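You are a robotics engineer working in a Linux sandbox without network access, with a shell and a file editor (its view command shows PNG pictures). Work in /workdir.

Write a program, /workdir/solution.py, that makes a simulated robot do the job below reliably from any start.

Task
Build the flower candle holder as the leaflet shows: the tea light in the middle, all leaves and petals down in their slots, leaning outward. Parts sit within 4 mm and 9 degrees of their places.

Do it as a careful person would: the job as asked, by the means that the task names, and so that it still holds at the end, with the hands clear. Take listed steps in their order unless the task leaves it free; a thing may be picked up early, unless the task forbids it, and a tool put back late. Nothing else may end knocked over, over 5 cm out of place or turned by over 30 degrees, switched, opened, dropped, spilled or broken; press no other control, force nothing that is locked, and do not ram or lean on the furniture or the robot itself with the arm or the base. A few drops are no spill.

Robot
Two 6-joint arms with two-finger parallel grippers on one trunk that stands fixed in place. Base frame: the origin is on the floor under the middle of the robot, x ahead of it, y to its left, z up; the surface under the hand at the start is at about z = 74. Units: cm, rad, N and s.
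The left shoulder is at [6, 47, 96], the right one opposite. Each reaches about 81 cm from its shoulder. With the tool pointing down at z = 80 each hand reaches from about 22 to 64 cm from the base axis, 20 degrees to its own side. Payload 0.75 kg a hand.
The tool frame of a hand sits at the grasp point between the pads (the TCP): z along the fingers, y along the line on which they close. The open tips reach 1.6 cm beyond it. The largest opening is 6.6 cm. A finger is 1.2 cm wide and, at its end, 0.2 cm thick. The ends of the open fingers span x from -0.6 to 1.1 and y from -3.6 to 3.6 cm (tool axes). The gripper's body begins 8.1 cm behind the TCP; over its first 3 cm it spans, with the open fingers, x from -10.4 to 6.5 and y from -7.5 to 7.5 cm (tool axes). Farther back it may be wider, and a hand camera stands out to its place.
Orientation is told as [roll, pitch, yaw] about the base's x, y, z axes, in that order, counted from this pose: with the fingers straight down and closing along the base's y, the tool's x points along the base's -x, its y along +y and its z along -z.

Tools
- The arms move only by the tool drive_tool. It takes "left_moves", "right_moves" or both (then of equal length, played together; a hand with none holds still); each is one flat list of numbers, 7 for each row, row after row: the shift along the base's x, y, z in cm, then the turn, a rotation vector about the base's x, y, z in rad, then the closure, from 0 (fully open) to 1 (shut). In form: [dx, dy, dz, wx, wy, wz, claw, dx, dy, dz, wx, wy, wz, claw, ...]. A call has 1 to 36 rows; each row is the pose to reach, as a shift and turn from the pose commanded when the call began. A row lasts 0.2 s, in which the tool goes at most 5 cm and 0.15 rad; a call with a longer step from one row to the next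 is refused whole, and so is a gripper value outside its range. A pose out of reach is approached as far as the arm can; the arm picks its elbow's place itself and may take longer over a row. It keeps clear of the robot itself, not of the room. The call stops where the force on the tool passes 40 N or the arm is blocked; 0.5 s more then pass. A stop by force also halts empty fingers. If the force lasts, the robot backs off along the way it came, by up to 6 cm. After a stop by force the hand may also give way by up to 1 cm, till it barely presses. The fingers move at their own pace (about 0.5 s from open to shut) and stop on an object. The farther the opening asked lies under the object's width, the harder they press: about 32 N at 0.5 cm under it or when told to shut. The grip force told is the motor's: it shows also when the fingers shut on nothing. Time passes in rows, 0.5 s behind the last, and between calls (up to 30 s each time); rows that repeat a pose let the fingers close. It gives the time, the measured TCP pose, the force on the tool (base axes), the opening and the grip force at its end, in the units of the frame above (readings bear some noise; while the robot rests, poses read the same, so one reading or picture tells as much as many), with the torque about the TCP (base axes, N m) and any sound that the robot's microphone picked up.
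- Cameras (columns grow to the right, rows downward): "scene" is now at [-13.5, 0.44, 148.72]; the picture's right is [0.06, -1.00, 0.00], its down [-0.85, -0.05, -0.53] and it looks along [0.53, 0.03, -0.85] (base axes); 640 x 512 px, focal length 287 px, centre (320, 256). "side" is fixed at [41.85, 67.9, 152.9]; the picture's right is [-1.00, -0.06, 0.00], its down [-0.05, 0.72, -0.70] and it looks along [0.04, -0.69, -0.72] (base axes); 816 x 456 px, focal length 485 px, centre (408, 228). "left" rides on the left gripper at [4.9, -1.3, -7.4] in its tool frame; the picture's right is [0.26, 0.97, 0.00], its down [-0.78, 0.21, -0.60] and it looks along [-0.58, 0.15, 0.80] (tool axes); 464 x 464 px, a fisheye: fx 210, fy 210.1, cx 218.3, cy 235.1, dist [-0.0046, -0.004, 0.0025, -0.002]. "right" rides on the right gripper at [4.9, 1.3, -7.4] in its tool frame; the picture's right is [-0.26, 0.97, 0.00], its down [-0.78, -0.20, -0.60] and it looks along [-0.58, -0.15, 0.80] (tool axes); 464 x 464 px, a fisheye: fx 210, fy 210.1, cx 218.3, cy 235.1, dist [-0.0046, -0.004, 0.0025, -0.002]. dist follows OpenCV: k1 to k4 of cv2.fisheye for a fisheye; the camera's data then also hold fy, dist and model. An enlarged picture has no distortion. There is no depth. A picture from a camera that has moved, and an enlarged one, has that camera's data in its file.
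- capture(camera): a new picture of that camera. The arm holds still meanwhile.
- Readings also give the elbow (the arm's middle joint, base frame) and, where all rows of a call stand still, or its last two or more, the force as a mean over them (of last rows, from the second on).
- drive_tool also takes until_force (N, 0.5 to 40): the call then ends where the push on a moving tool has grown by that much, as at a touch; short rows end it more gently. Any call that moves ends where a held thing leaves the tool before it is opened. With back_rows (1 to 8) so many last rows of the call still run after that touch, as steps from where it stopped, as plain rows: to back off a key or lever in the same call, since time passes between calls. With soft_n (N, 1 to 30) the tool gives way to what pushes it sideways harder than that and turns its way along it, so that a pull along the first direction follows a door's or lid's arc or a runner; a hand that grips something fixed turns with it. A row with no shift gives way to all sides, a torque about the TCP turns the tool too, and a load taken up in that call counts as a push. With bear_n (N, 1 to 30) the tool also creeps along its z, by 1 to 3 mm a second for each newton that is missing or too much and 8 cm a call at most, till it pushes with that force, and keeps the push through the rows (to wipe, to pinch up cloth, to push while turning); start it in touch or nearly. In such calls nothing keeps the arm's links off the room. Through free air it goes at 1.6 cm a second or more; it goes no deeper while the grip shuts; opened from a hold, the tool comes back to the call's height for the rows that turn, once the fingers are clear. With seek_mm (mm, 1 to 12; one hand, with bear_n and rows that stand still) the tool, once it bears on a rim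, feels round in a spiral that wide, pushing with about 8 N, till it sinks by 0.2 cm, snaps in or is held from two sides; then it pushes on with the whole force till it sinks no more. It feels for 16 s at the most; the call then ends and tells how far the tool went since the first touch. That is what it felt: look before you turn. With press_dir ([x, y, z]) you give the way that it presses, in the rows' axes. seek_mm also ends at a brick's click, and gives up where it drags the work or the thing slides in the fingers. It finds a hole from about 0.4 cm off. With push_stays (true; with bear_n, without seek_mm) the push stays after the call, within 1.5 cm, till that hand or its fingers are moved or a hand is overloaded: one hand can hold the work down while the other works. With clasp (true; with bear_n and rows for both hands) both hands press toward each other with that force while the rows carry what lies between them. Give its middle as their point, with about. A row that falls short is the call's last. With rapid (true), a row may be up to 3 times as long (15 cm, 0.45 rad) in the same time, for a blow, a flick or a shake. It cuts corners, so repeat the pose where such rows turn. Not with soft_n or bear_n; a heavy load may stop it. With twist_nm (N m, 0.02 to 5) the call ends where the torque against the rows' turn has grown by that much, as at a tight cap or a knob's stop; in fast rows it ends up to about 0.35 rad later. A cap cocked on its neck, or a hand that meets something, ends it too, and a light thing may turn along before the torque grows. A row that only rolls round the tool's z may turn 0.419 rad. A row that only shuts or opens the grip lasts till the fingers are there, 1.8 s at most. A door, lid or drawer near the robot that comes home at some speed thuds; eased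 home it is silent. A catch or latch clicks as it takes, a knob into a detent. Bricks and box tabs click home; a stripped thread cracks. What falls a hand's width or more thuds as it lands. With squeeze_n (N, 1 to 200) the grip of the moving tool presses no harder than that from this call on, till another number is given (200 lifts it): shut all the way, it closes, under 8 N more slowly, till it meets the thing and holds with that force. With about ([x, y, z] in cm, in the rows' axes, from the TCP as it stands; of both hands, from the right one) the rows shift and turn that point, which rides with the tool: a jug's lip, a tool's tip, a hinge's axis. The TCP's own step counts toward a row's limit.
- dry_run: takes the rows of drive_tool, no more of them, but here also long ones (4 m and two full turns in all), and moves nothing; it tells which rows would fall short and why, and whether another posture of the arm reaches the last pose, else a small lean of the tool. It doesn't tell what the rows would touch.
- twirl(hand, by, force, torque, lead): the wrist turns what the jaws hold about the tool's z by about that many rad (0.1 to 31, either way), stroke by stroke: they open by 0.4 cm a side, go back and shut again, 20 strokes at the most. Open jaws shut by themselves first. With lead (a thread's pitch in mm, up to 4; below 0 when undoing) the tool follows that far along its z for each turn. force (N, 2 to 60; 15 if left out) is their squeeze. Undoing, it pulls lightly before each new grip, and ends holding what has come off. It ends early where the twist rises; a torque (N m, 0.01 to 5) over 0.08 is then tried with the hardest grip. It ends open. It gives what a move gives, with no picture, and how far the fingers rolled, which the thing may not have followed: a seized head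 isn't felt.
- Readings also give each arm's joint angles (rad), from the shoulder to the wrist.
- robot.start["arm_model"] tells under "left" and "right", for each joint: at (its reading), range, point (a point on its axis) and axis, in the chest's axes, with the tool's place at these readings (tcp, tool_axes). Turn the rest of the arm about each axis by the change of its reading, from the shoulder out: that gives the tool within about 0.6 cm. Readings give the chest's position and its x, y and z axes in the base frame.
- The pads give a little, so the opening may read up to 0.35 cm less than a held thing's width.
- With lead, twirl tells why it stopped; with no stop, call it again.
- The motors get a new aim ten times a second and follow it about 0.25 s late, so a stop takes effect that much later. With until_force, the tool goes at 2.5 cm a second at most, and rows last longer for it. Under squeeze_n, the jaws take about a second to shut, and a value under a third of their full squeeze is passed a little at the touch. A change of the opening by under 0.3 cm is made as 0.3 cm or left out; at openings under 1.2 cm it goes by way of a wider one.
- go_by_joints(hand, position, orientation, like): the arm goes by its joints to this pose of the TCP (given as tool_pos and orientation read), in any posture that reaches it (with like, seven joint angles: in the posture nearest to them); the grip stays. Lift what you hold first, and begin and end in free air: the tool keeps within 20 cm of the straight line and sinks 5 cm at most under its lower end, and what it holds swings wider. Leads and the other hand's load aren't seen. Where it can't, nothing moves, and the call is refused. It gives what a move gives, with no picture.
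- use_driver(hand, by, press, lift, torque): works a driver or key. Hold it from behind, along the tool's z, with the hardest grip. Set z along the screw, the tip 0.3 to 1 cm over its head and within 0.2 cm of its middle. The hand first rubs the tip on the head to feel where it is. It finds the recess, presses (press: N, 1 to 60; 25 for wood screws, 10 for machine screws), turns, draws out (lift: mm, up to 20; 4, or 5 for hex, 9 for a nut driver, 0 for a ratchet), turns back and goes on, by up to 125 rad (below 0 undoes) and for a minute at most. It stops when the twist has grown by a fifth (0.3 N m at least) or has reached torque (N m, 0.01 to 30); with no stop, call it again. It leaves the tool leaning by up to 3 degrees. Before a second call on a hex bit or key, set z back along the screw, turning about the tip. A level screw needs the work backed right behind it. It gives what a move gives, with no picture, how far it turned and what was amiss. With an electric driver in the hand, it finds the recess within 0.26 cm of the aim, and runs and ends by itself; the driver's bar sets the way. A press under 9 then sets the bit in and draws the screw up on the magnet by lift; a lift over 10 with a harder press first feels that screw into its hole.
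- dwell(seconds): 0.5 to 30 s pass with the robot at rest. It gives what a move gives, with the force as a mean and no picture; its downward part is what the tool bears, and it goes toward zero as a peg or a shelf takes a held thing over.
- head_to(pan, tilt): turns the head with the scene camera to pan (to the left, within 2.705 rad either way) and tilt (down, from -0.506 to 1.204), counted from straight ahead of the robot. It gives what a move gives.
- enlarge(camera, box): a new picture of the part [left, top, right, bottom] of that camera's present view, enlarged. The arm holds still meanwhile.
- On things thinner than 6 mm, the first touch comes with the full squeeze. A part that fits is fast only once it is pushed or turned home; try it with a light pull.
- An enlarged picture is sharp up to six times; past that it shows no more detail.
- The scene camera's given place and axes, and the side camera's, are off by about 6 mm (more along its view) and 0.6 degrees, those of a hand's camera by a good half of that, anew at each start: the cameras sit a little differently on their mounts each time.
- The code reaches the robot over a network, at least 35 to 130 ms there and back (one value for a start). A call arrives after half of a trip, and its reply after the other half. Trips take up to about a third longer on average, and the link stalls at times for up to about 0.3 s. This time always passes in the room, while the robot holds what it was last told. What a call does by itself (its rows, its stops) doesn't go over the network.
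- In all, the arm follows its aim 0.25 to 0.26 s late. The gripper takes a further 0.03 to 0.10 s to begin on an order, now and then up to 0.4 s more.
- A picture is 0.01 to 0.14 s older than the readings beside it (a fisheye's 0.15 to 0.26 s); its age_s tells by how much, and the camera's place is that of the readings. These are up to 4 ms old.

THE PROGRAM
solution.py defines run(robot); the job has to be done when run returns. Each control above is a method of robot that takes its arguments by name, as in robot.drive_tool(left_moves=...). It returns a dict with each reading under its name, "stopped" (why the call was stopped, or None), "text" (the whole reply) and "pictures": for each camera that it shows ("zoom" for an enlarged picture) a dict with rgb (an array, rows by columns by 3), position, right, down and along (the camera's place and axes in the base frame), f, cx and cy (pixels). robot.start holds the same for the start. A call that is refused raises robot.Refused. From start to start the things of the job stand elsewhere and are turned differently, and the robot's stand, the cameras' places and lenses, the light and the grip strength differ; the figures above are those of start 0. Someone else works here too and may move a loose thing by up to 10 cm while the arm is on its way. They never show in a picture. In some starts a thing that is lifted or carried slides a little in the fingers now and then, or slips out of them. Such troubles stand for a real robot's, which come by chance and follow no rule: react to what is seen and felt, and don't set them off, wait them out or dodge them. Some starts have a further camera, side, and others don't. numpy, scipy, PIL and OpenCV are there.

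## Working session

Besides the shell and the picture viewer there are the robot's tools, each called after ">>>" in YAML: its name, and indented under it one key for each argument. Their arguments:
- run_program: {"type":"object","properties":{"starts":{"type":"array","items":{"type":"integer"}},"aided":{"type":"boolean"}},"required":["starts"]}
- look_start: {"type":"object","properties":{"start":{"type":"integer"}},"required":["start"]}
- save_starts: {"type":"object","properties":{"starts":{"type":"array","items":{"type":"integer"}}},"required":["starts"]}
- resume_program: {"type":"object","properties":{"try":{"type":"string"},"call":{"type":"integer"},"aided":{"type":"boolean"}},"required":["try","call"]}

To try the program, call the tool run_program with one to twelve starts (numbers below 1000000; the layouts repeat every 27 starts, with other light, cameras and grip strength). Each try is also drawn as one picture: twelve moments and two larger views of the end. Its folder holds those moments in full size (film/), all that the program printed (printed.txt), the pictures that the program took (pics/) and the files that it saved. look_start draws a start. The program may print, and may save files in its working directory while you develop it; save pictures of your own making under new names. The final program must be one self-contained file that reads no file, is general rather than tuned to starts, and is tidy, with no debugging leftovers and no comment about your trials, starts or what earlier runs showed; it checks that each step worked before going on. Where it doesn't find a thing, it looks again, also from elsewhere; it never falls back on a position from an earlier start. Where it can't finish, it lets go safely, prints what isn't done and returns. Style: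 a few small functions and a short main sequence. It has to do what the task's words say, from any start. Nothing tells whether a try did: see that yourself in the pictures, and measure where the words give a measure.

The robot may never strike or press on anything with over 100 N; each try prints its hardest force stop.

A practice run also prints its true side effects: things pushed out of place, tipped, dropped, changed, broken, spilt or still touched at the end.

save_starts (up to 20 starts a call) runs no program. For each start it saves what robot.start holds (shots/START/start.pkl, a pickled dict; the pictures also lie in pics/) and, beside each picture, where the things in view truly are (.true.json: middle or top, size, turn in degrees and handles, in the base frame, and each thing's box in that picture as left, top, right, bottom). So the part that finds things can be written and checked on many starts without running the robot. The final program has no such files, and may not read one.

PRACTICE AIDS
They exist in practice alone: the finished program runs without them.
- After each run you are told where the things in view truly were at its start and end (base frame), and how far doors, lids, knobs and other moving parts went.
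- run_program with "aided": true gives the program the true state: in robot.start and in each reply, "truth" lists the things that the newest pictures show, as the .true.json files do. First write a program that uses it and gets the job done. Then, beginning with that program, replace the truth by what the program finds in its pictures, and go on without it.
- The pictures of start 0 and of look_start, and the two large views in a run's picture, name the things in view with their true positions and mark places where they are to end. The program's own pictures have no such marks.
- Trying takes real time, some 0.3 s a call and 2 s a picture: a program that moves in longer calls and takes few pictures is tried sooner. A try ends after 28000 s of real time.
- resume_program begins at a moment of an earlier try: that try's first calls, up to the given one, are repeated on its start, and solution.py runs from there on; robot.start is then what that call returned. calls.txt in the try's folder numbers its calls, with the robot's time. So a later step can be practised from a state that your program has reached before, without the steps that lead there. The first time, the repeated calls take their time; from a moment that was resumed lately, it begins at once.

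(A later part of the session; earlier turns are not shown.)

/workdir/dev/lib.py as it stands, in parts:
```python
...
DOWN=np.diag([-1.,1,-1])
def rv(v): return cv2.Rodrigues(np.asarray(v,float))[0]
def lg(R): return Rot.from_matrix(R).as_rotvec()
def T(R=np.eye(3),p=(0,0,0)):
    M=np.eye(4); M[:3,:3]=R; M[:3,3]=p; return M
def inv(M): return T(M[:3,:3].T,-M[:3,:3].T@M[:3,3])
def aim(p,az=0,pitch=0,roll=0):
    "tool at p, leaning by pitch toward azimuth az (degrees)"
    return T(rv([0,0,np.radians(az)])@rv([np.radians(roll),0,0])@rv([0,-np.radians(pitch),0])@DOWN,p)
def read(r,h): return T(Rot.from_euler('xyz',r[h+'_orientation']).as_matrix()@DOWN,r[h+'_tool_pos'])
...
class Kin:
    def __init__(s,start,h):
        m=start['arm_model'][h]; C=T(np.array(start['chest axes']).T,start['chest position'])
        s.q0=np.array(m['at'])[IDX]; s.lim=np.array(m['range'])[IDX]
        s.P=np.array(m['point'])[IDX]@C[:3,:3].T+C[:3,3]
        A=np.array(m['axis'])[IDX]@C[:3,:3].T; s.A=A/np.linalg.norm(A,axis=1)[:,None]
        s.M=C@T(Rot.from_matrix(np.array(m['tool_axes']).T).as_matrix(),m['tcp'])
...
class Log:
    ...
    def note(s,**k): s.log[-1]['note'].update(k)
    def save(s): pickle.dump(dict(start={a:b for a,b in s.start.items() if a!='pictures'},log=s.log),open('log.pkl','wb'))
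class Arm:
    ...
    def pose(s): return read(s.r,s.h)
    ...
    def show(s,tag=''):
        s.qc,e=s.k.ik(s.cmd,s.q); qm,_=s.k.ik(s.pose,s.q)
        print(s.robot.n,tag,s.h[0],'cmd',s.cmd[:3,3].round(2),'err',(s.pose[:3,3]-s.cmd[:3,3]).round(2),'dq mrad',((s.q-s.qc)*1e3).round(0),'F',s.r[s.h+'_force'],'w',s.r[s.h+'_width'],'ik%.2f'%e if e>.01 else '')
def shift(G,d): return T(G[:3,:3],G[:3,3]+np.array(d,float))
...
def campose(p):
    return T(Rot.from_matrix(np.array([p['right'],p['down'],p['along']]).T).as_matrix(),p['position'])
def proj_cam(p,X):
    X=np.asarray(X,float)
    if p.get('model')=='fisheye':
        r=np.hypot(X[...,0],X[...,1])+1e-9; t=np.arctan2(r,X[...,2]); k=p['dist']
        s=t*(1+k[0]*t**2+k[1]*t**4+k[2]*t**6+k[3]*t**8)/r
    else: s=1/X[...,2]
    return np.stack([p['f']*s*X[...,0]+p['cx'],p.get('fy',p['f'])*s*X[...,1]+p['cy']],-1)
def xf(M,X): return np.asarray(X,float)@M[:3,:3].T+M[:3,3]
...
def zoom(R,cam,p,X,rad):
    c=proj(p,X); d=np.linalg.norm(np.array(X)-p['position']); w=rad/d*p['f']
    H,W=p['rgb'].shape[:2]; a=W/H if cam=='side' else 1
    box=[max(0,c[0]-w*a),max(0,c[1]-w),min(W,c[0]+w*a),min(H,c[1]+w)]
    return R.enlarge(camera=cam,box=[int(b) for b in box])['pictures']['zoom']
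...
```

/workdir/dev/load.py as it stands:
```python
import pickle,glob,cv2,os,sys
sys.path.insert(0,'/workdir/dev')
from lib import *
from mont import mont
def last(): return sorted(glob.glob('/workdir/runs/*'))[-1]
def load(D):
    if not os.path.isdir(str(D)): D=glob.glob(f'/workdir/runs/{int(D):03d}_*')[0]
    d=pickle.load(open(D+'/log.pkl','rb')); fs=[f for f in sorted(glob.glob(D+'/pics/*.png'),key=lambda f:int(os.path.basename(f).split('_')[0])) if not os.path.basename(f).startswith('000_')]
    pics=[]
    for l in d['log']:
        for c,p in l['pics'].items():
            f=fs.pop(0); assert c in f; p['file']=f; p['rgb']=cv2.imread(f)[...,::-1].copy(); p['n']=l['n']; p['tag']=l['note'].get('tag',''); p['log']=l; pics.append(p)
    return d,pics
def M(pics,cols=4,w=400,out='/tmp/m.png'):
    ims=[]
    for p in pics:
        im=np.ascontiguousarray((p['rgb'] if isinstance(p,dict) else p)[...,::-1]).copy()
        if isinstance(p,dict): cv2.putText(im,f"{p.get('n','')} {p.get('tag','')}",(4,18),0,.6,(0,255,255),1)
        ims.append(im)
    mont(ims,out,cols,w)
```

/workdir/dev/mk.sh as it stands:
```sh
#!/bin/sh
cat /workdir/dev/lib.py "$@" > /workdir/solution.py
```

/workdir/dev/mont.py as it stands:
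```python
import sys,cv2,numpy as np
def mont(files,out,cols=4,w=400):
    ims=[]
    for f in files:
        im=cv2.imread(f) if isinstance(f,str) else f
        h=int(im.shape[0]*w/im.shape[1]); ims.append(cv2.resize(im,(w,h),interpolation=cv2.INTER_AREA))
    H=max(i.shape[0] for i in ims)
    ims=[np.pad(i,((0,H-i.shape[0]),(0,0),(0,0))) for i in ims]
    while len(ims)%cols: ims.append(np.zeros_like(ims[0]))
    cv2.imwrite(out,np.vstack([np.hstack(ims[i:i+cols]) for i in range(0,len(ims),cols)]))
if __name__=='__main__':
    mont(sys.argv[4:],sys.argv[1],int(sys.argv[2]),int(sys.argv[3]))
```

View /tmp/m.png

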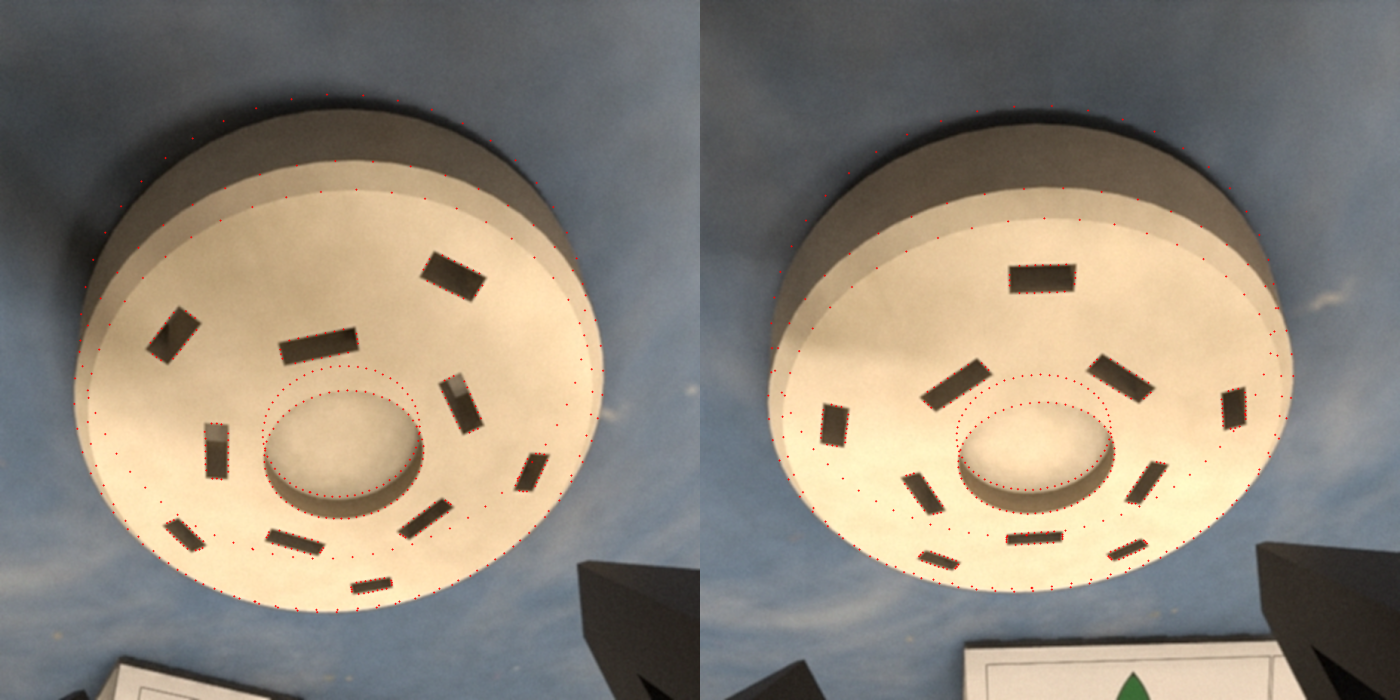

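```bash
cd /workdir/dev; cat > shape.py <<'E'
from load import *
from scipy.interpolate import CubicSpline
from scipy.ndimage import map_coordinates
NW,NT=11,5
TS=np.linspace(0,1,121)
def unpack(g): return dict(S=g[0],w=np.r_[g[1:NW],0],th=g[NW:NW+NT],t=g[NW+NT:NW+NT+3],cup=g[NW+NT+3:NW+NT+6],e=g[NW+NT+6])
def surf(g,tau,phi):
    k=unpack(g); sg=np.linspace(0,1,201); th=CubicSpline(np.linspace(0,1,NT),k['th'])(sg)
    ds=k['S']/200; m=(th[1:]+th[:-1])/2; U=np.r_[0,np.cumsum(np.sin(m))*ds]; Z=np.r_[0,np.cumsum(np.cos(m))*ds]
    s=np.sin(tau*np.pi/2); w=CubicSpline(np.linspace(0,1,NW),k['w'])(tau); a=np.interp(s,sg,th)
    t=CubicSpline([0,.5,1],k['t'])(s)/2; t=t*w/np.sqrt(w*w+(t*.5)**2); c=CubicSpline([0,.5,1],k['cup'])(s)
    f=lambda x:np.sign(x)*np.abs(x)**k['e']
    y=w*f(np.cos(phi)); n=t*f(np.sin(phi))-c*y*y
    return np.stack([np.interp(s,sg,U)+n*np.cos(a),y,np.interp(s,sg,Z)-n*np.sin(a)],-1)
def init(kind):
    tau=np.linspace(0,1,NW)[:-1]; s=np.sin(tau*np.pi/2)
    if kind=='leaf': return np.r_[6.3,np.interp(s,[0,.12,.5,.75,1],[.5,.55,1.5,1.1,0]),0,.7,1,1.1,1.15,.4,.4,.3,0,.05,.05,.7]
    return np.r_[7.2,np.interp(s,[0,.12,.45,.68,.85,.96,1],[.7,.8,2.,2.5,2.1,1.1,0]),0,.5,.75,.85,.9,.4,.4,.3,0,.03,.03,.7]
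def score(rgb,kind):
    r,g,b=cv2.GaussianBlur(rgb.astype(np.float32),(0,0),.8).transpose(2,0,1)
    if kind=='leaf': return (g-np.maximum(r,b))/(g+15)-.08
    return np.minimum((r-g)/(r+15)-.12,(b-g)/(r+15)+.04)
TAU,PHI=np.meshgrid(np.linspace(0,.995,50),np.linspace(0,2*np.pi,49),indexing='ij')
def contour(g,G,p):
    "tau,phi of outline points, pixel normals"
    X=xf(G,surf(g,TAU,PHI)); 
    if X[...,2].min()<1: return None
    uv=proj_cam(p,X)
    N=np.cross(np.gradient(X,axis=0),np.gradient(X,axis=1)); N/=np.linalg.norm(N,axis=2,keepdims=True)+1e-12
    if (N[20,12]@(X[20,12]-X[20,36]))<0: N=-N
    d=(N*X).sum(2); i,j=np.nonzero(d[:,:-1]*d[:,1:]<0); f=d[i,j]/(d[i,j]-d[i,j+1])
    tau=TAU[i,j]; phi=PHI[i,j]+f*(PHI[0,1]); Y=xf(G,surf(g,tau,phi)); u=proj_cam(p,Y)
    n=proj_cam(p,Y+.01*(N[i,j]*(1-f[:,None])+N[i,j+1]*f[:,None]))-u; n/=np.linalg.norm(n,axis=1)[:,None]
    H,W=p['rgb'].shape[:2]; m=np.zeros((H,W),np.uint8)
    if np.abs(uv).max()>1e4: return None
    Q=np.round(np.stack([uv[:-1,:-1],uv[1:,:-1],uv[1:,1:],uv[:-1,1:]],2).reshape(-1,4,2)*16).astype(np.int32)
    for q in Q: cv2.fillConvexPoly(m,q,1,8,4)
    o=np.round(u+2.5*n).astype(int); ok=(o>=6).all(1)&(o[:,0]<W-6)&(o[:,1]<H-6); ok[ok]=m[o[ok,1],o[ok,0]]==0
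    ok&=tau>.03
    return tau[ok],phi[ok],u[ok],n[ok]
def edges(p,kind,u,n,rad):
    if 'sc' not in p: p['sc']=score(p['rgb'],kind); p['fl']=p['rgb'].astype(np.float32)
    s=np.arange(-rad,rad+.01,.5); Q=u[:,None]+s[None,:,None]*n[:,None]
    v=map_coordinates(p['sc'],[Q[...,1],Q[...,0]],order=1,mode='nearest')>0
    tr=v[:,:-1]&~v[:,1:]; dist=np.where(tr,np.abs(s[:-1]+.25),1e9); j=dist.argmin(1); ok=tr.any(1)
    e=u+(s[j]+.25)[:,None]*n
    s=np.arange(-4,4.01,.5); Q=e[:,None]+s[None,:,None]*n[:,None]
    c=np.stack([map_coordinates(p['fl'][...,k],[Q[...,1],Q[...,0]],order=1,mode='nearest') for k in range(3)],-1)
    a,b=c[:,:3].mean(1),c[:,-3:].mean(1)
    # chroma direction blind to the part's own shading
    ah=a/np.linalg.norm(a,axis=1)[:,None]; dv=b-(b*ah).sum(1)[:,None]*ah; L=(dv*dv).sum(1)
    al=np.clip((c*dv[:,None]).sum(2)/(L[:,None]+1e-6),-.1,1.1)
    off=(1-al).sum(1)*.5-4.25
    ok&=(L>15**2)&(np.abs(off)<2.5)
    return e+off[:,None]*n,ok
E
cat > fitshape.py <<'E'
from shape import *
from scipy.optimize import least_squares
kind=sys.argv[1]
d,P=load(6)
tr=d['log'][0]['reply']['truth']; st=[t for t in tr if t['name']==kind+' stand'][0]
Wd=T(rv([0,0,np.radians(st['yaw']+90)]),[*st['centre'][:2],75.8])
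SL=[(-4.5,-8),(-4.5,0),(-4.5,8),(4.5,-4),(4.5,4)]
groups=[]
for p in P:
    if kind in p['tag'] and p.get('model')!='fisheye' and 'side' not in p['tag']:
        for gq in groups:
            if np.linalg.norm(gq[0]['position']-p['position'])<1.0:
                if np.linalg.norm(gq[0]['position']-p['position'])<.05: gq.append(p)
                break
        else: groups.append([p])
groups.append([p for p in P if kind+' side' in p['tag']])
print([[p['n'] for p in g] for g in groups])
poses=[inv(campose(g[0]))@Wd for g in groups]
g=init(kind); g0=g.copy(); pl=np.array([np.radians(3),0.0,0.])
def place(pl,k): return T(rv([0,np.radians(3),0]),[SL[k][0]+pl[1],SL[k][1],pl[2]*0])
# stand top edges
E=[];EN=[]
for t in np.linspace(-.95,.95,30):
    for s in(-1,1): E+=[(6*s,10*t,0),(6*t,10*s,0)]; EN+=[(s,0,0),(0,s,0)]
E=np.array(E);EN=np.array(EN,float)
# coarse: blob centroids
for i,gq in enumerate(groups[:-1]):
    p=gq[0]; m=(score(p['rgb'],kind)>0).astype(np.uint8); n,lab,stt,cen=cv2.connectedComponentsWithStats(m); cen=cen[1:][stt[1:,4]>150]
    c0=surf(g,np.array([.42]),np.array([1.57]))[0]; X=np.array([xf(place(pl,k),c0) for k in range(5)])
    for it in range(4):
        u=proj_cam(p,xf(poses[i],X)); D=np.linalg.norm(u[:,None]-cen[None],axis=2); ok=D.min(1)<[35,25,15,15][it]; U=cen[D.argmin(1)]
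        r=least_squares(lambda x:np.r_[(proj_cam(p,xf(T(rv(x[:3]),x[3:])@poses[i],X))-U)[ok].ravel(),x[:3]*40,x[3:]*12],np.zeros(6),loss='soft_l1',f_scale=2); poses[i]=T(rv(r.x[:3]),r.x[3:])@poses[i]
for it,rad in enumerate([20,14,10,8,6,5,4,3,3,3]):
    obs=[];eo=[]
    for i,gq in enumerate(groups):
        for p in gq:
            for k in range(5):
                c=contour(g,poses[i]@place(pl,k),p)
                if c is None or len(c[0])<10: continue
                e,ok=edges(p,kind,c[2],c[3],rad)
                if ok.sum()>8: obs.append((i,p,k,c[0][ok],c[1][ok],e[ok],c[3][ok]))
            if it>1:
                Y=xf(poses[i],E); u=proj_cam(p,Y); t=proj_cam(p,xf(poses[i],E+.01*np.cross([0,0,1],EN)))-u; n=np.c_[t[:,1],-t[:,0]]; n/=np.linalg.norm(n,axis=1)[:,None]
                n*=np.sign(((proj_cam(p,xf(poses[i],E+.01*EN))-u)*n).sum(1))[:,None]
                s=np.arange(-rad,rad+.01,.25); Q=u[:,None]+s[None,:,None]*n[:,None]
                if 'red' not in p: p['red']=cv2.GaussianBlur(p['rgb'][...,0].astype(np.float32),(0,0),.8)
                v=map_coordinates(p['red'],[Q[...,1],Q[...,0]],order=3,mode='nearest'); gr=-np.gradient(v,axis=1)*4; j=gr.argmax(1)
                H,W=p['red'].shape; ok=(gr.max(1)>8)&(j>0)&(j<len(s)-1)&(u>8).all(1)&(u[:,0]<W-8)&(u[:,1]<H-8)&(Y[:,2]>1)&(map_coordinates(score(p['rgb'],kind),[Q[...,1],Q[...,0]],order=0,mode='nearest').max(1)<0)
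                eo.append((i,p,ok,(u+s[j][:,None]*n)[ok],n[ok]))
    ng=len(g); taus=np.concatenate([o[3] for o in obs]); phis=np.concatenate([o[4] for o in obs]); cuts=np.cumsum([len(o[3]) for o in obs])[:-1]
    def res(x):
        gg=x[:ng]; pp=x[ng:ng+3]; Gs=[G@T(rv(y[:3]),y[3:]) for G,y in zip(poses,x[ng+3:].reshape(-1,6))]
        Xs=np.split(surf(gg,taus,phis),cuts); PL=[place(pp,k) for k in range(5)]
        out=[((proj_cam(p,xf(Gs[i]@PL[k],X))-e)*n).sum(1) for (i,p,k,_,_,e,n),X in zip(obs,Xs)]
        out+=[((proj_cam(p,xf(Gs[i],E[ok]))-e)*n).sum(1)*1.5 for i,p,ok,e,n in eo]
        return np.r_[np.concatenate(out),(gg-g0)*(20 if it<2 else 1),(pp-pl)*(100 if it<3 else 1),x[ng+3:]*1]
    r=least_squares(res,np.r_[g,pl,np.zeros(6*len(groups))],loss='soft_l1' if it<4 else 'cauchy',f_scale=.5,max_nfev=8,x_scale='jac')
    g=r.x[:ng]; pl=r.x[ng:ng+3]; poses=[G@T(rv(y[:3]),y[3:]) for G,y in zip(poses,r.x[ng+3:].reshape(-1,6))]
    print(it,len(r.fun),np.median(np.abs(r.fun)).round(3),np.percentile(np.abs(r.fun),90).round(3),pl,flush=True)
print(unpack(g)); X=surf(g,TAU,PHI).reshape(-1,3); print('bbox',X.min(0),X.max(0)); i=X[:,1].argmax(); print('widest',X[i])
np.save(kind+'_g.npy',g); pickle.dump((groups,poses,pl),open(f'/tmp/{kind}_views.pkl','wb'))
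out=[]
for G,gq in zip(poses,groups):
    p=gq[1]; im=p['rgb'].copy()
    for k in range(5):
        c=contour(g,G@place(pl,k),p)
        if c is not None:
            for u in c[2]: im[int(round(u[1])),int(round(u[0]))]=(255,255,0) if kind=='leaf' else (0,0,255)
    out.append(im[:464,:464] if im.shape[1]==464 else im[:,180:636])
M(out[:6],3,464,f'/tmp/{kind}.png')
E
(OMP_NUM_THREADS=1 python3 fitshape.py leaf > /tmp/l.txt 2>&1 &  OMP_NUM_THREADS=1 python3 fitshape.py petal > /tmp/p.txt 2>&1; wait); cat /tmp/l.txt /tmp/p.txt
```

```text
[[12, 13], [16, 17], [20, 21], [44, 45], [48, 49], [52, 53], [3, 4, 5, 6, 7, 8]]
0 3594 1.196 4.521 [ 0.052  0.032 -0.   ]
1 4040 0.384 1.714 [ 0.052  0.053 -0.   ]
2 4720 0.302 1.37 [ 0.052  0.018 -0.   ]
3 4832 0.225 0.746 [ 0.052  0.044 -0.   ]
4 4900 0.191 0.562 [ 0.052  0.107 -0.   ]
5 4888 0.185 0.536 [ 0.052  0.021 -0.   ]
6 4871 0.182 0.526 [ 0.052 -0.038 -0.   ]
7 4879 0.182 0.524 [ 0.052 -0.034 -0.   ]
8 4910 0.184 0.518 [ 0.052 -0.034 -0.   ]
9 4910 0.185 0.519 [ 0.052 -0.033 -0.   ]
{'S': np.float64(6.525798289350679), 'w': array([0.661, 0.728, 1.154, 1.466, 1.438, 1.205, 0.881, 0.547, 0.259, 0.094, 0.   ]), 'th': array([0.134, 0.448, 1.098, 1.302, 1.247]), 't': array([0.499, 0.474, 0.423]), 'cup': array([ 0.118, -0.03 , -0.057]), 'e': np.float64(0.6090692268701922)}
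bbox [-0.248 -1.491 -0.033] [4.6   1.491 3.829]
widest [1.615 1.491 2.694]
[[66, 67], [70, 71], [74, 75], [78, 79], [82, 83], [86, 87], [90, 91], [94, 95], [98, 99], [102, 103], [57, 58, 59, 60, 61, 62]]
0 4789 1.842 6.756 [ 0.052  0.002 -0.   ]
1 5069 0.597 2.146 [0.052 0.013 0.   ]
2 6227 0.534 2.62 [0.052 0.011 0.   ]
3 6443 0.379 1.128 [ 0.052 -0.036  0.   ]
4 6803 0.352 1.051 [ 0.052 -0.032  0.   ]
5 6699 0.342 1.015 [ 0.052 -0.051  0.   ]
6 6639 0.355 0.997 [ 0.052 -0.037  0.   ]
7 6640 0.354 0.993 [ 0.052 -0.038  0.   ]
8 6629 0.356 0.997 [ 0.052 -0.048  0.   ]
9 6631 0.356 0.993 [ 0.052 -0.046  0.   ]
{'S': np.float64(7.309804326931182), 'w': array([0.859, 0.966, 1.558, 2.168, 2.467, 2.455, 2.236, 1.831, 1.281, 0.594, 0.   ]), 'th': array([0.086, 0.363, 0.814, 0.931, 0.936]), 't': array([0.328, 0.552, 0.39 ]), 'cup': array([0.055, 0.033, 0.057]), 'e': np.float64(0.6266770670800831)}
bbox [-0.167 -2.493 -0.014] [4.336 2.493 5.655]
widest [2.037 2.493 4.139]
```

```bash
cd /workdir/dev; python3 -c "
import cv2,numpy as np
cv2.imwrite('/tmp/m.png',np.vstack([cv2.imread('/tmp/leaf.png')[464:],cv2.imread('/tmp/petal.png')]))"
```

```text
(no output)
```

View /tmp/m.png

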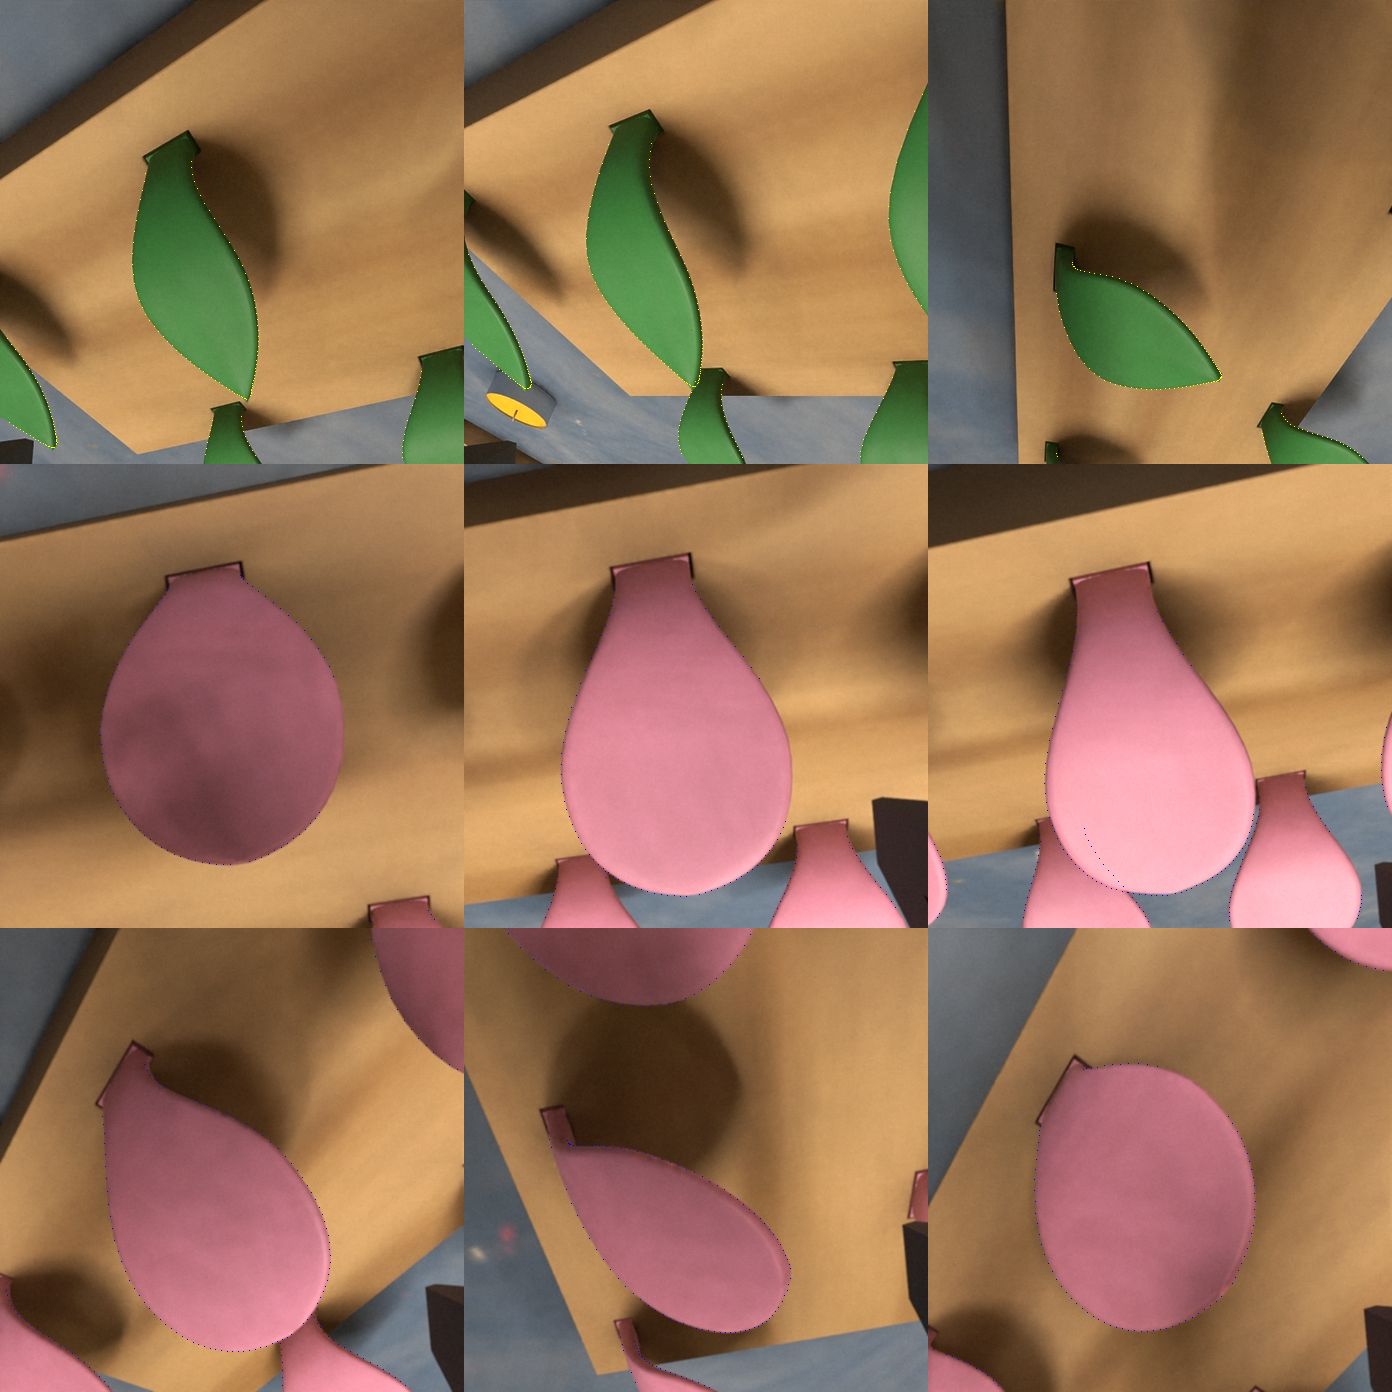

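```bash
cd /workdir
cd dev; python3 - <<'E'
import numpy as np
s=open('shape.py').read().replace('from load import *\n','')
s+="\nGS={'leaf':np.array(%s),'petal':np.array(%s)}\n"%(np.load('leaf_g.npy').round(4).tolist(),np.load('petal_g.npy').round(4).tolist())
s+='''
from scipy.optimize import least_squares
WID={'leaf':np.array([1.62,0,2.69]),'petal':np.array([2.04,0,4.14])}
def fit_part(p,kind,G,rads=(30,20,12,8,5,4,3),prior=(30,3)):
    g=GS[kind]; G0=G.copy()
    for rad in rads:
        tau,phi,u,n=contour(g,G,p); e,ok=edges(p,kind,u,n,rad); X=surf(g,tau,phi)[ok]; C=T(p=WID[kind])
        def res(x):
            H=G@C@T(rv(x[:3]),x[3:])@inv(C); D=inv(G0@C)@H@C
            return np.r_[((proj_cam(p,xf(H,X))-e[ok])*n[ok]).sum(1),lg(D[:3,:3])*prior[0],D[:3,3]*prior[1]]
        r=least_squares(res,np.zeros(6),loss='soft_l1',f_scale=rad/6); G=G@C@T(rv(r.x[:3]),r.x[3:])@inv(C)
    return G,ok.mean(),np.median(np.abs(r.fun))
def coarse(p,kind,G):
    m=(score(p['rgb'],kind)>0).astype(np.uint8); n,lab,stt,cen=cv2.connectedComponentsWithStats(m); cen=cen[1:][stt[1:,4]>1500]
    c=xf(G,WID[kind]); u=proj_cam(p,c); k=cen[np.linalg.norm(cen-u,axis=1).argmin()]
    return shift(G,[*((k-u)/p['f']*c[2]),0])
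def base_fit(p):
    im=p['rgb'].astype(int); cream=((im[...,0]>130)&(im[...,0]>im[...,2]+10)).astype(np.uint8)
    cs,h=cv2.findContours(cream,cv2.RETR_CCOMP,cv2.CHAIN_APPROX_NONE)
    B=np.array([c.mean(0)[0] for c,hh in zip(cs,h[0]) if hh[3]>=0 and 40<cv2.contourArea(c)<2500])
    C=campose(p); D=np.c_[(B[:,0]-p['cx'])/p['f'],(B[:,1]-p['cy'])/p['f'],np.ones(len(B))]@C[:3,:3].T; W=(C[:3,3]+D*((76.4-C[2,3])/D[:,2])[:,None])[:,:2]
    best=None
    pat=lambda a:np.array([[(4.9 if k%2 else 3.1)*f(a+k*np.pi/5) for f in(np.cos,np.sin)] for k in range(10)])
    for a in np.radians(np.arange(0,72,3)):
        for w in W:
            for m in pat(a):
                dd=np.linalg.norm((pat(a)+w-m)[:,None]-W[None],axis=2); sc=np.minimum(dd.min(1),1).sum()
                if best is None or sc<best[0]: best=(sc,a,w-m,dd)
    sc,a,c,dd=best; ok=dd.min(1)<1; G=inv(C)@T(rv([0,0,a]),[*c,76.4]); X=np.c_[pat(0),np.zeros(10)][ok]; U=B[dd.argmin(1)][ok]
    r=least_squares(lambda x:(proj_cam(p,xf(G@T(rv(x[:3]),x[3:]),X))-U).ravel(),np.zeros(6),loss='soft_l1')
    return C@G@T(rv(r.x[:3]),r.x[3:])
def pe(G): return f"{G[:3,3].round(2)} {np.degrees(lg(G[:3,:3])).round(1)}"
def settle6(A,G,n=2,**kw):
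    A.go(G,**kw)
    for _ in range(n): A.go(T(rv(.7*lg(G[:3,:3]@A.pose[:3,:3].T))@A.cmd[:3,:3],A.cmd[:3,3]+G[:3,3]-A.pose[:3,3]))
def see_part(R,A,kind,W,co=True):
    f=R.capture(camera=A.h)['pictures'][A.h]; p=zoom(R,A.h,f,xf(W,WID[kind]*.6),5.5); R.note(tag=kind)
    G=inv(campose(p))@W
    if co: G=coarse(p,kind,G)
    G,a,b=fit_part(p,kind,G); W=campose(p)@G
    print('  seen',pe(W),'in tool',pe(inv(A.pose)@W@T(p=WID[kind])@T(DOWN)),round(a,2),round(b,2)); return W
'''
open('vis0.py','w').write(s)
E
cat > e3.py <<'E'
def run(robot):
    R=Log(robot); L=Arm(R,'left'); Q=Arm(R,'right')
    try: go(R,L,Q)
    finally: R.save()
def go(R,L,Q):
    side=R.start['pictures']['side']
    L.go(aim([30,30,100]));Q.go(aim([30,-30,100]))
    tr=R.capture(camera='side')['truth']
    for A,kind,sg in((L,'leaf',1),(Q,'petal',-1)):
        ts=[t for t in tr if t['name']=='clay '+kind]; c=np.mean([t['centre'] for t in ts],0)
        t=min(ts,key=lambda t:np.linalg.norm(t['centre']-c)); az=t['yaw']+90
        W=T(rv([0,0,np.radians(az)]),[*t['centre'][:2],75.8])@T(rv([0,.052,0]),[-2.2,0,0])
        grasp=aim(WID[kind],0,23)@T(p=[0,0,-.7])
        A.go(shift(W@grasp,[0,0,10]),shift(W@grasp,[0,0,6])); A.show()
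        W=see_part(R,A,kind,W)
        settle6(A,shift(W@grasp,[0,0,3])); W=see_part(R,A,kind,W)
        settle6(A,W@grasp); W=see_part(R,A,kind,W,False)
        zoom(R,'side',side,xf(W,WID[kind]),6); R.note(tag='before')
        A.go(A.cmd,claw=1,hold=6,squeeze_n=15); A.show('closed'); print(A.r[A.h+'_finger_force'])
        W=see_part(R,A,kind,W,False); H=inv(A.pose)@W
        A.go(shift(A.cmd,[0,0,5]),step=.6); A.show('lifted')
        W=see_part(R,A,kind,A.pose@H,False); H=inv(A.pose)@W
        zoom(R,'side',side,xf(W,WID[kind]*.5),5); R.note(tag='lifted')
        f=R.capture(camera=A.h)['pictures'][A.h]; zoom(R,A.h,f,xf(W,[0,0,-.6]),1.5); R.note(tag='tab')
        up=A.cmd.copy(); out=W[:3,0]*1.5
        A.go(shift(up,out),shift(up,out+[0,0,-3]),step=.6)
        for i in range(7):
            A.go(shift(A.cmd,[0,0,-1]),step=.5); A.show('press')
            W=see_part(R,A,kind,A.pose@H,False); H=inv(A.pose)@W
        zoom(R,'side',side,xf(W,WID[kind]*.5),5); R.note(tag='pressed')
        A.go(shift(up,[0,0,8]),aim([32,sg*28,98]))
E
cat lib.py vis0.py e3.py > ../solution.py
```

```text
(no output)
```

>>> run_program:
  starts: [13]
  aided: true

```text
start 13: the program crashed; ended at 60 s after 89 calls; force stops 1, the hardest at 40 N; side effects: flower leaf is still touched; flower petal rack is still touched; flower petal is still touched; flower petal is still touched; picture: runs/007_start13/film.png
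truly, at the start (base frame, cm): flower base middle [47.2, 0.4, 75.2], turned -110.0 degrees; yellow tea light middle [32.7, -0.3, 74.7], turned -81.0 degrees; clay leaf middle [47.9, 38.3, 77.0], turned -106.0 degrees; clay leaf middle [45.7, 30.6, 77.0], turned -106.0 degrees; clay leaf middle [43.6, 22.9, 77.0], turned -106.0 degrees; clay leaf middle [55.5, 32.0, 77.0], turned -106.0 degrees; clay leaf middle [53.3, 24.3, 77.0], turned -106.0 degrees; clay petal middle [41.8, -21.8, 77.8], turned -56.0 degrees; clay petal middle [46.2, -28.4, 77.9], turned -56.0 degrees; clay petal middle [50.7, -35.0, 77.8], turned -56.0 degrees; clay petal middle [51.5, -20.1, 77.8], turned -56.0 degrees; clay petal middle [55.9, -26.7, 77.8], turned -56.0 degrees; leaf stand middle [47.9, 30.0, 74.9], turned -106.0 degrees; petal stand middle [48.2, -27.1, 74.9], turned -56.0 degrees
truly, at the end (base frame, cm): flower base middle [47.2, 0.4, 75.2], turned -110.0 degrees; yellow tea light middle [32.7, -0.3, 74.7], turned -81.0 degrees; clay leaf middle [48.1, 38.1, 77.0], turned -106.0 degrees; clay leaf middle [31.5, 27.9, 96.9], turned -93.0 degrees; clay leaf middle [43.7, 22.7, 77.0], turned -106.0 degrees; clay leaf middle [55.6, 31.8, 77.0], turned -106.0 degrees; clay leaf middle [53.4, 24.1, 77.0], turned -106.0 degrees; clay petal middle [39.7, -23.1, 77.9], turned -58.0 degrees; clay petal middle [46.9, -29.1, 76.3], turned -56.0 degrees; clay petal middle [48.3, -36.6, 77.8], turned -58.0 degrees; clay petal middle [49.4, -21.6, 77.9], turned -58.0 degrees; clay petal middle [53.7, -28.4, 77.9], turned -58.0 degrees; petal stand middle [45.9, -28.5, 74.9], turned -58.0 degrees; leaf stand middle [48.0, 29.8, 74.9], turned -106.0 degrees
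9 0.12
  seen [ 44.23 -30.12  75.37] [ 1.   7.3 32. ] in tool [ 0.54 -0.07  3.35] [ 0.2 22.6  0.1] 0.91 0.13
  seen [ 44.42 -30.16  75.4 ] [ 1.2  7.4 32.3] in tool [-0.26 -0.07  0.61] [ 0.1 23.  -0.3] 0.73 0.13
65 closed r cmd [ 46.5  -28.69  79.39] err [-0.24 -0.46  0.37] dq mrad [-10. -13.   4.   0.  25. -12.] F [-3.1, -1.9, 1.9] w 4.69 
13.5
  seen [ 44.45 -30.21  75.38] [ 1.6  7.4 32.2] in tool [-0.25 -0.2   0.59] [-0.5 22.8 -0.2] 0.67 0.13
68 lifted r cmd [ 46.5  -28.69  84.39] err [-0.66 -0.54 -1.5 ] dq mrad [ -8.  32.   0.   4.  21. -10.] F [0.6, 0.1, -4.4] w 4.69 
  seen [ 43.28 -30.73  79.64] [-23.5   1.   -9.4] in tool [ 0.24  0.05 -0.66] [31.1 19.4 37.6] 0.49 0.5
75 press r cmd [ 47.98 -28.94  80.41] err [-0.08 -0.15  0.68] dq mrad [ -4. -15.  -5.  -0.  28.  -5.] F [0.6, 0.5, 4.1] w 4.69 
  seen [ 45.39 -30.67  77.93] [-24.   -3.1 -10.4] in tool [ 0.35  0.16 -0.93] [33.3 18.  37.7] 0.52 0.57
78 press r cmd [ 47.98 -28.94  79.41] err [0.37 0.09 1.42] dq mrad [ -4. -28.  -8.   4.  21.  -1.] F [0.7, 1.6, 10.4] w 4.68 
  seen [ 45.71 -30.52  77.65] [-24.6  -3.  -11.1] in tool [ 0.46  0.15 -0.94] [34.3 19.5 37.8] 0.62 0.21
81 press r cmd [ 47.98 -28.94  78.41] err [ 0.22 -0.02  0.86] dq mrad [ -6. -17.  -7.   6.  21. -15.] F [2.3, 1.5, 4.6] w 4.65 
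  seen [ 44.62 -31.46  77.42] [-35.    2.9 -12. ] in tool [ 0.76  0.18 -1.86] [42.9 27.5 37.9] 0.49 0.68
84 press r cmd [ 47.98 -28.94  77.41] err [ 0.18 -0.06  0.72] dq mrad [ -6. -15.  -6.   3.  20. -12.] F [1.0, 1.0, 4.2] w 4.65 
  seen [ 42.75 -33.02  77.78] [-50.    0.4 -10.5] in tool [ 2.38  0.74 -3.26] [57.8 28.6 33.2] 0.26 0.88
87 press r cmd [ 47.98 -28.94  76.41] err [ 0.19 -0.04  0.95] dq mrad [ -4. -22.  -2.   1.  19. -10.] F [-1.7, -2.0, 10.4] w 4.63 
Traceback (most recent call last):
  File "solution.py", line 195, in run
    try: go(R,L,Q)
         ~~^^^^^^^
  File "solution.py", line 221, in go
    W=see_part(R,A,kind,A.pose@H,False); H=inv(A.pose)@W
  File "solution.py", line 191, in see_part
    G,a,b=fit_part(p,kind,G); W=campose(p)@G
          ~~~~~~~~^^^^^^^^^^
  File "solution.py", line 158, in fit_part
    tau,phi,u,n=contour(g,G,p); e,ok=edges(p,kind,u,n,rad); X=surf(g,tau,phi)[ok]; C=T(p=WID[kind])
    ^^^^^^^^^^^
TypeError: cannot unpack non-iterable NoneType object
```

```bash
cd /workdir/dev; head -34 $(ls -d ../runs/* | tail -1)/printed.txt | cut -c1-150; python3 -c "
from load import *
d,P=load(last()); Z=[p for p in P if p['tag']]
sel=[]
for i,p in enumerate(Z):
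    if p['tag'] in('before','lifted','tab','pressed'):
        if p['tag'] in('before','lifted'): sel.append(Z[i-1])
        q=dict(p); q['rgb']=p['rgb'][:,180:636] if p['rgb'].shape[1]>500 else p['rgb']; sel.append(q)
M(sel,4,380)"
```

```text
4  l cmd [45.04 30.79 85.06] err [-0.09  0.14  0.8 ] dq mrad [ -5. -23.   0.  19.  20. -28.] F [0.6, -1.1, 1.8] w 6.59 
  seen [43.07 31.94 75.6 ] [  2.    5.8 -18.6] in tool [2.86 0.35 7.21] [-1.  26.1  2.6] 1.0 0.1
  seen [43.12 31.76 75.58] [  2.1   5.  -18.7] in tool [ 0.39 -0.38  3.31] [-0.  21.9 -0.1] 1.0 0.09
  seen [43.32 31.69 75.57] [  2.4   4.4 -18.6] in tool [-0.31 -0.02  0.63] [-0.3 22.6 -0.1] 1.0 0.12
18 closed l cmd [45.15 30.78 78.21] err [-0.45  0.31  0.46] dq mrad [ -5. -23.  19.  24.   6. -34.] F [-2.9, 1.0, 1.6] w 2.74 
13.6
  seen [43.33 31.63 75.62] [  5.8   2.8 -18.9] in tool [-0.16 -0.18  0.55] [-3.8 21.5  0.5] 0.88 0.1
21 lifted l cmd [45.15 30.78 83.21] err [-0.94  0.5  -1.13] dq mrad [ -5.  14.  21.  18.   3. -23.] F [0.1, 0.4, -4.1] w 2.74 
  seen [42.82 31.87 79.06] [  6.5   4.  -18.7] in tool [-0.2  -0.16  0.57] [-4.2 20.8  0.4] 0.77 0.11
28 press l cmd [46.57 30.3  79.08] err [-0.1   0.09  0.83] dq mrad [ -5. -27.   9.  22.   8. -28.] F [0.5, 0.0, 4.4] w 2.74 
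  seen [45.13 30.96 76.9 ] [  6.7   2.6 -18.3] in tool [-0.19 -0.17  0.53] [-4.9 22.1  0.1] 0.88 0.12
31 press l cmd [46.57 30.3  78.08] err [0.03 0.01 0.97] dq mrad [ -5. -28.   9.  22.   3. -29.] F [1.7, -0.6, 4.6] w 2.72 
  seen [44.56 31.11 76.88] [ 13.3  22.6 -15.2] in tool [-0.25 -0.15  0.51] [-8.7 43.2 -1.8] 0.94 0.21
34 press l cmd [46.57 30.3  77.08] err [-0.09  0.1   0.74] dq mrad [ -3. -23.   8.  25.  10. -32.] F [-0.1, -0.7, 2.9] w 2.72 
  seen [43.94 31.24 76.74] [ 19.7  42.8 -11.5] in tool [-0.25 -0.16  0.47] [-12.2  63.5  -4.2] 0.85 0.16
37 press l cmd [46.57 30.3  76.08] err [ 0.14 -0.03  1.4 ] dq mrad [ -3. -39.   9.  25.   9. -33.] F [-5.5, 1.7, 16.1] w 2.67 
  seen [44.08 31.19 76.72] [ 22.5  46.3 -10.1] in tool [-0.21 -0.09  0.36] [-14.7  68.4  -5. ] 0.83 0.17
40 press l cmd [46.57 30.3  75.08] err [ 0.53 -0.19  2.39] dq mrad [ -3. -61.  10.  25.   6. -34.] F [-9.5, 4.3, 26.0] w 2.66 
  seen [44.5  31.03 76.69] [22.6 45.7 -9.6] in tool [-0.23 -0.07  0.36] [-15.   69.1  -5.3] 0.86 0.17
43 press l cmd [46.57 30.3  74.08] err [ 0.98 -0.39  3.38] dq mrad [ -3. -83.  13.  26.   1. -42.] F [-13.3, 5.5, 35.7] w 2.66 
  seen [44.93 30.85 76.66] [22.5 45.4 -9.8] in tool [-0.2  -0.06  0.36] [-15.1  70.2  -5.3] 0.81 0.23
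STOP stopped in row 3 (left hand): the force on the tool passed its limit at 40 N (the readings are from after the stop); the commanded pose is now th
46 press l cmd [48.08 29.65 77.44] err [0. 0. 0.] dq mrad [ 1.  0.  0.  7. -1. -8.] F [2.0, 0.2, 2.6] w 2.65 
  seen [45.3  30.6  76.85] [23.5 47.3 -9.1] in tool [-0.09 -0.08  0.21] [-15.7  73.4  -5.7] 0.67 0.26
51  r cmd [ 46.04 -28.5   86.49] err [ 0.02 -0.21  0.6 ] dq mrad [ -8. -11. -10.   4.  29.  -8.] F [0.7, 0.4, 1.9] w 6.59 
  seen [ 43.92 -30.21  75.23] [ 1.   7.6 31.9] in tool [ 2.77 -0.38  7.5 ] [-2.5 26.5  2.6] 0.99 0.12
  seen [ 44.23 -30.12  75.37] [ 1.   7.3 32. ] in tool [ 0.54 -0.07  3.35] [ 0.2 22.6  0.1] 0.91 0.13
  seen [ 44.42 -30.16  75.4 ] [ 1.2  7.4 32.3] in tool [-0.26 -0.07  0.61] [ 0.1 23.  -0.3] 0.73 0.13
65 closed r cmd [ 46.5  -28.69  79.39] err [-0.24 -0.46  0.37] dq mrad [-10. -13.   4.   0.  25. -12.] F [-3.1, -1.9, 1.9] w 4.69 
13.5
  seen [ 44.45 -30.21  75.38] [ 1.6  7.4 32.2] in tool [-0.25 -0.2   0.59] [-0.5 22.8 -0.2] 0.67 0.13
68 lifted r cmd [ 46.5  -28.69  84.39] err [-0.66 -0.54 -1.5 ] dq mrad [ -8.  32.   0.   4.  21. -10.] F [0.6, 0.1, -4.4] w 4.69 
  seen [ 43.28 -30.73  79.64] [-23.5   1.   -9.4] in tool [ 0.24  0.05 -0.66] [31.1 19.4 37.6] 0.49 0.5
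75 press r cmd [ 47.98 -28.94  80.41] err [-0.08 -0.15  0.68] dq mrad [ -4. -15.  -5.  -0.  28.  -5.] F [0.6, 0.5, 4.1] w 4.69 
```

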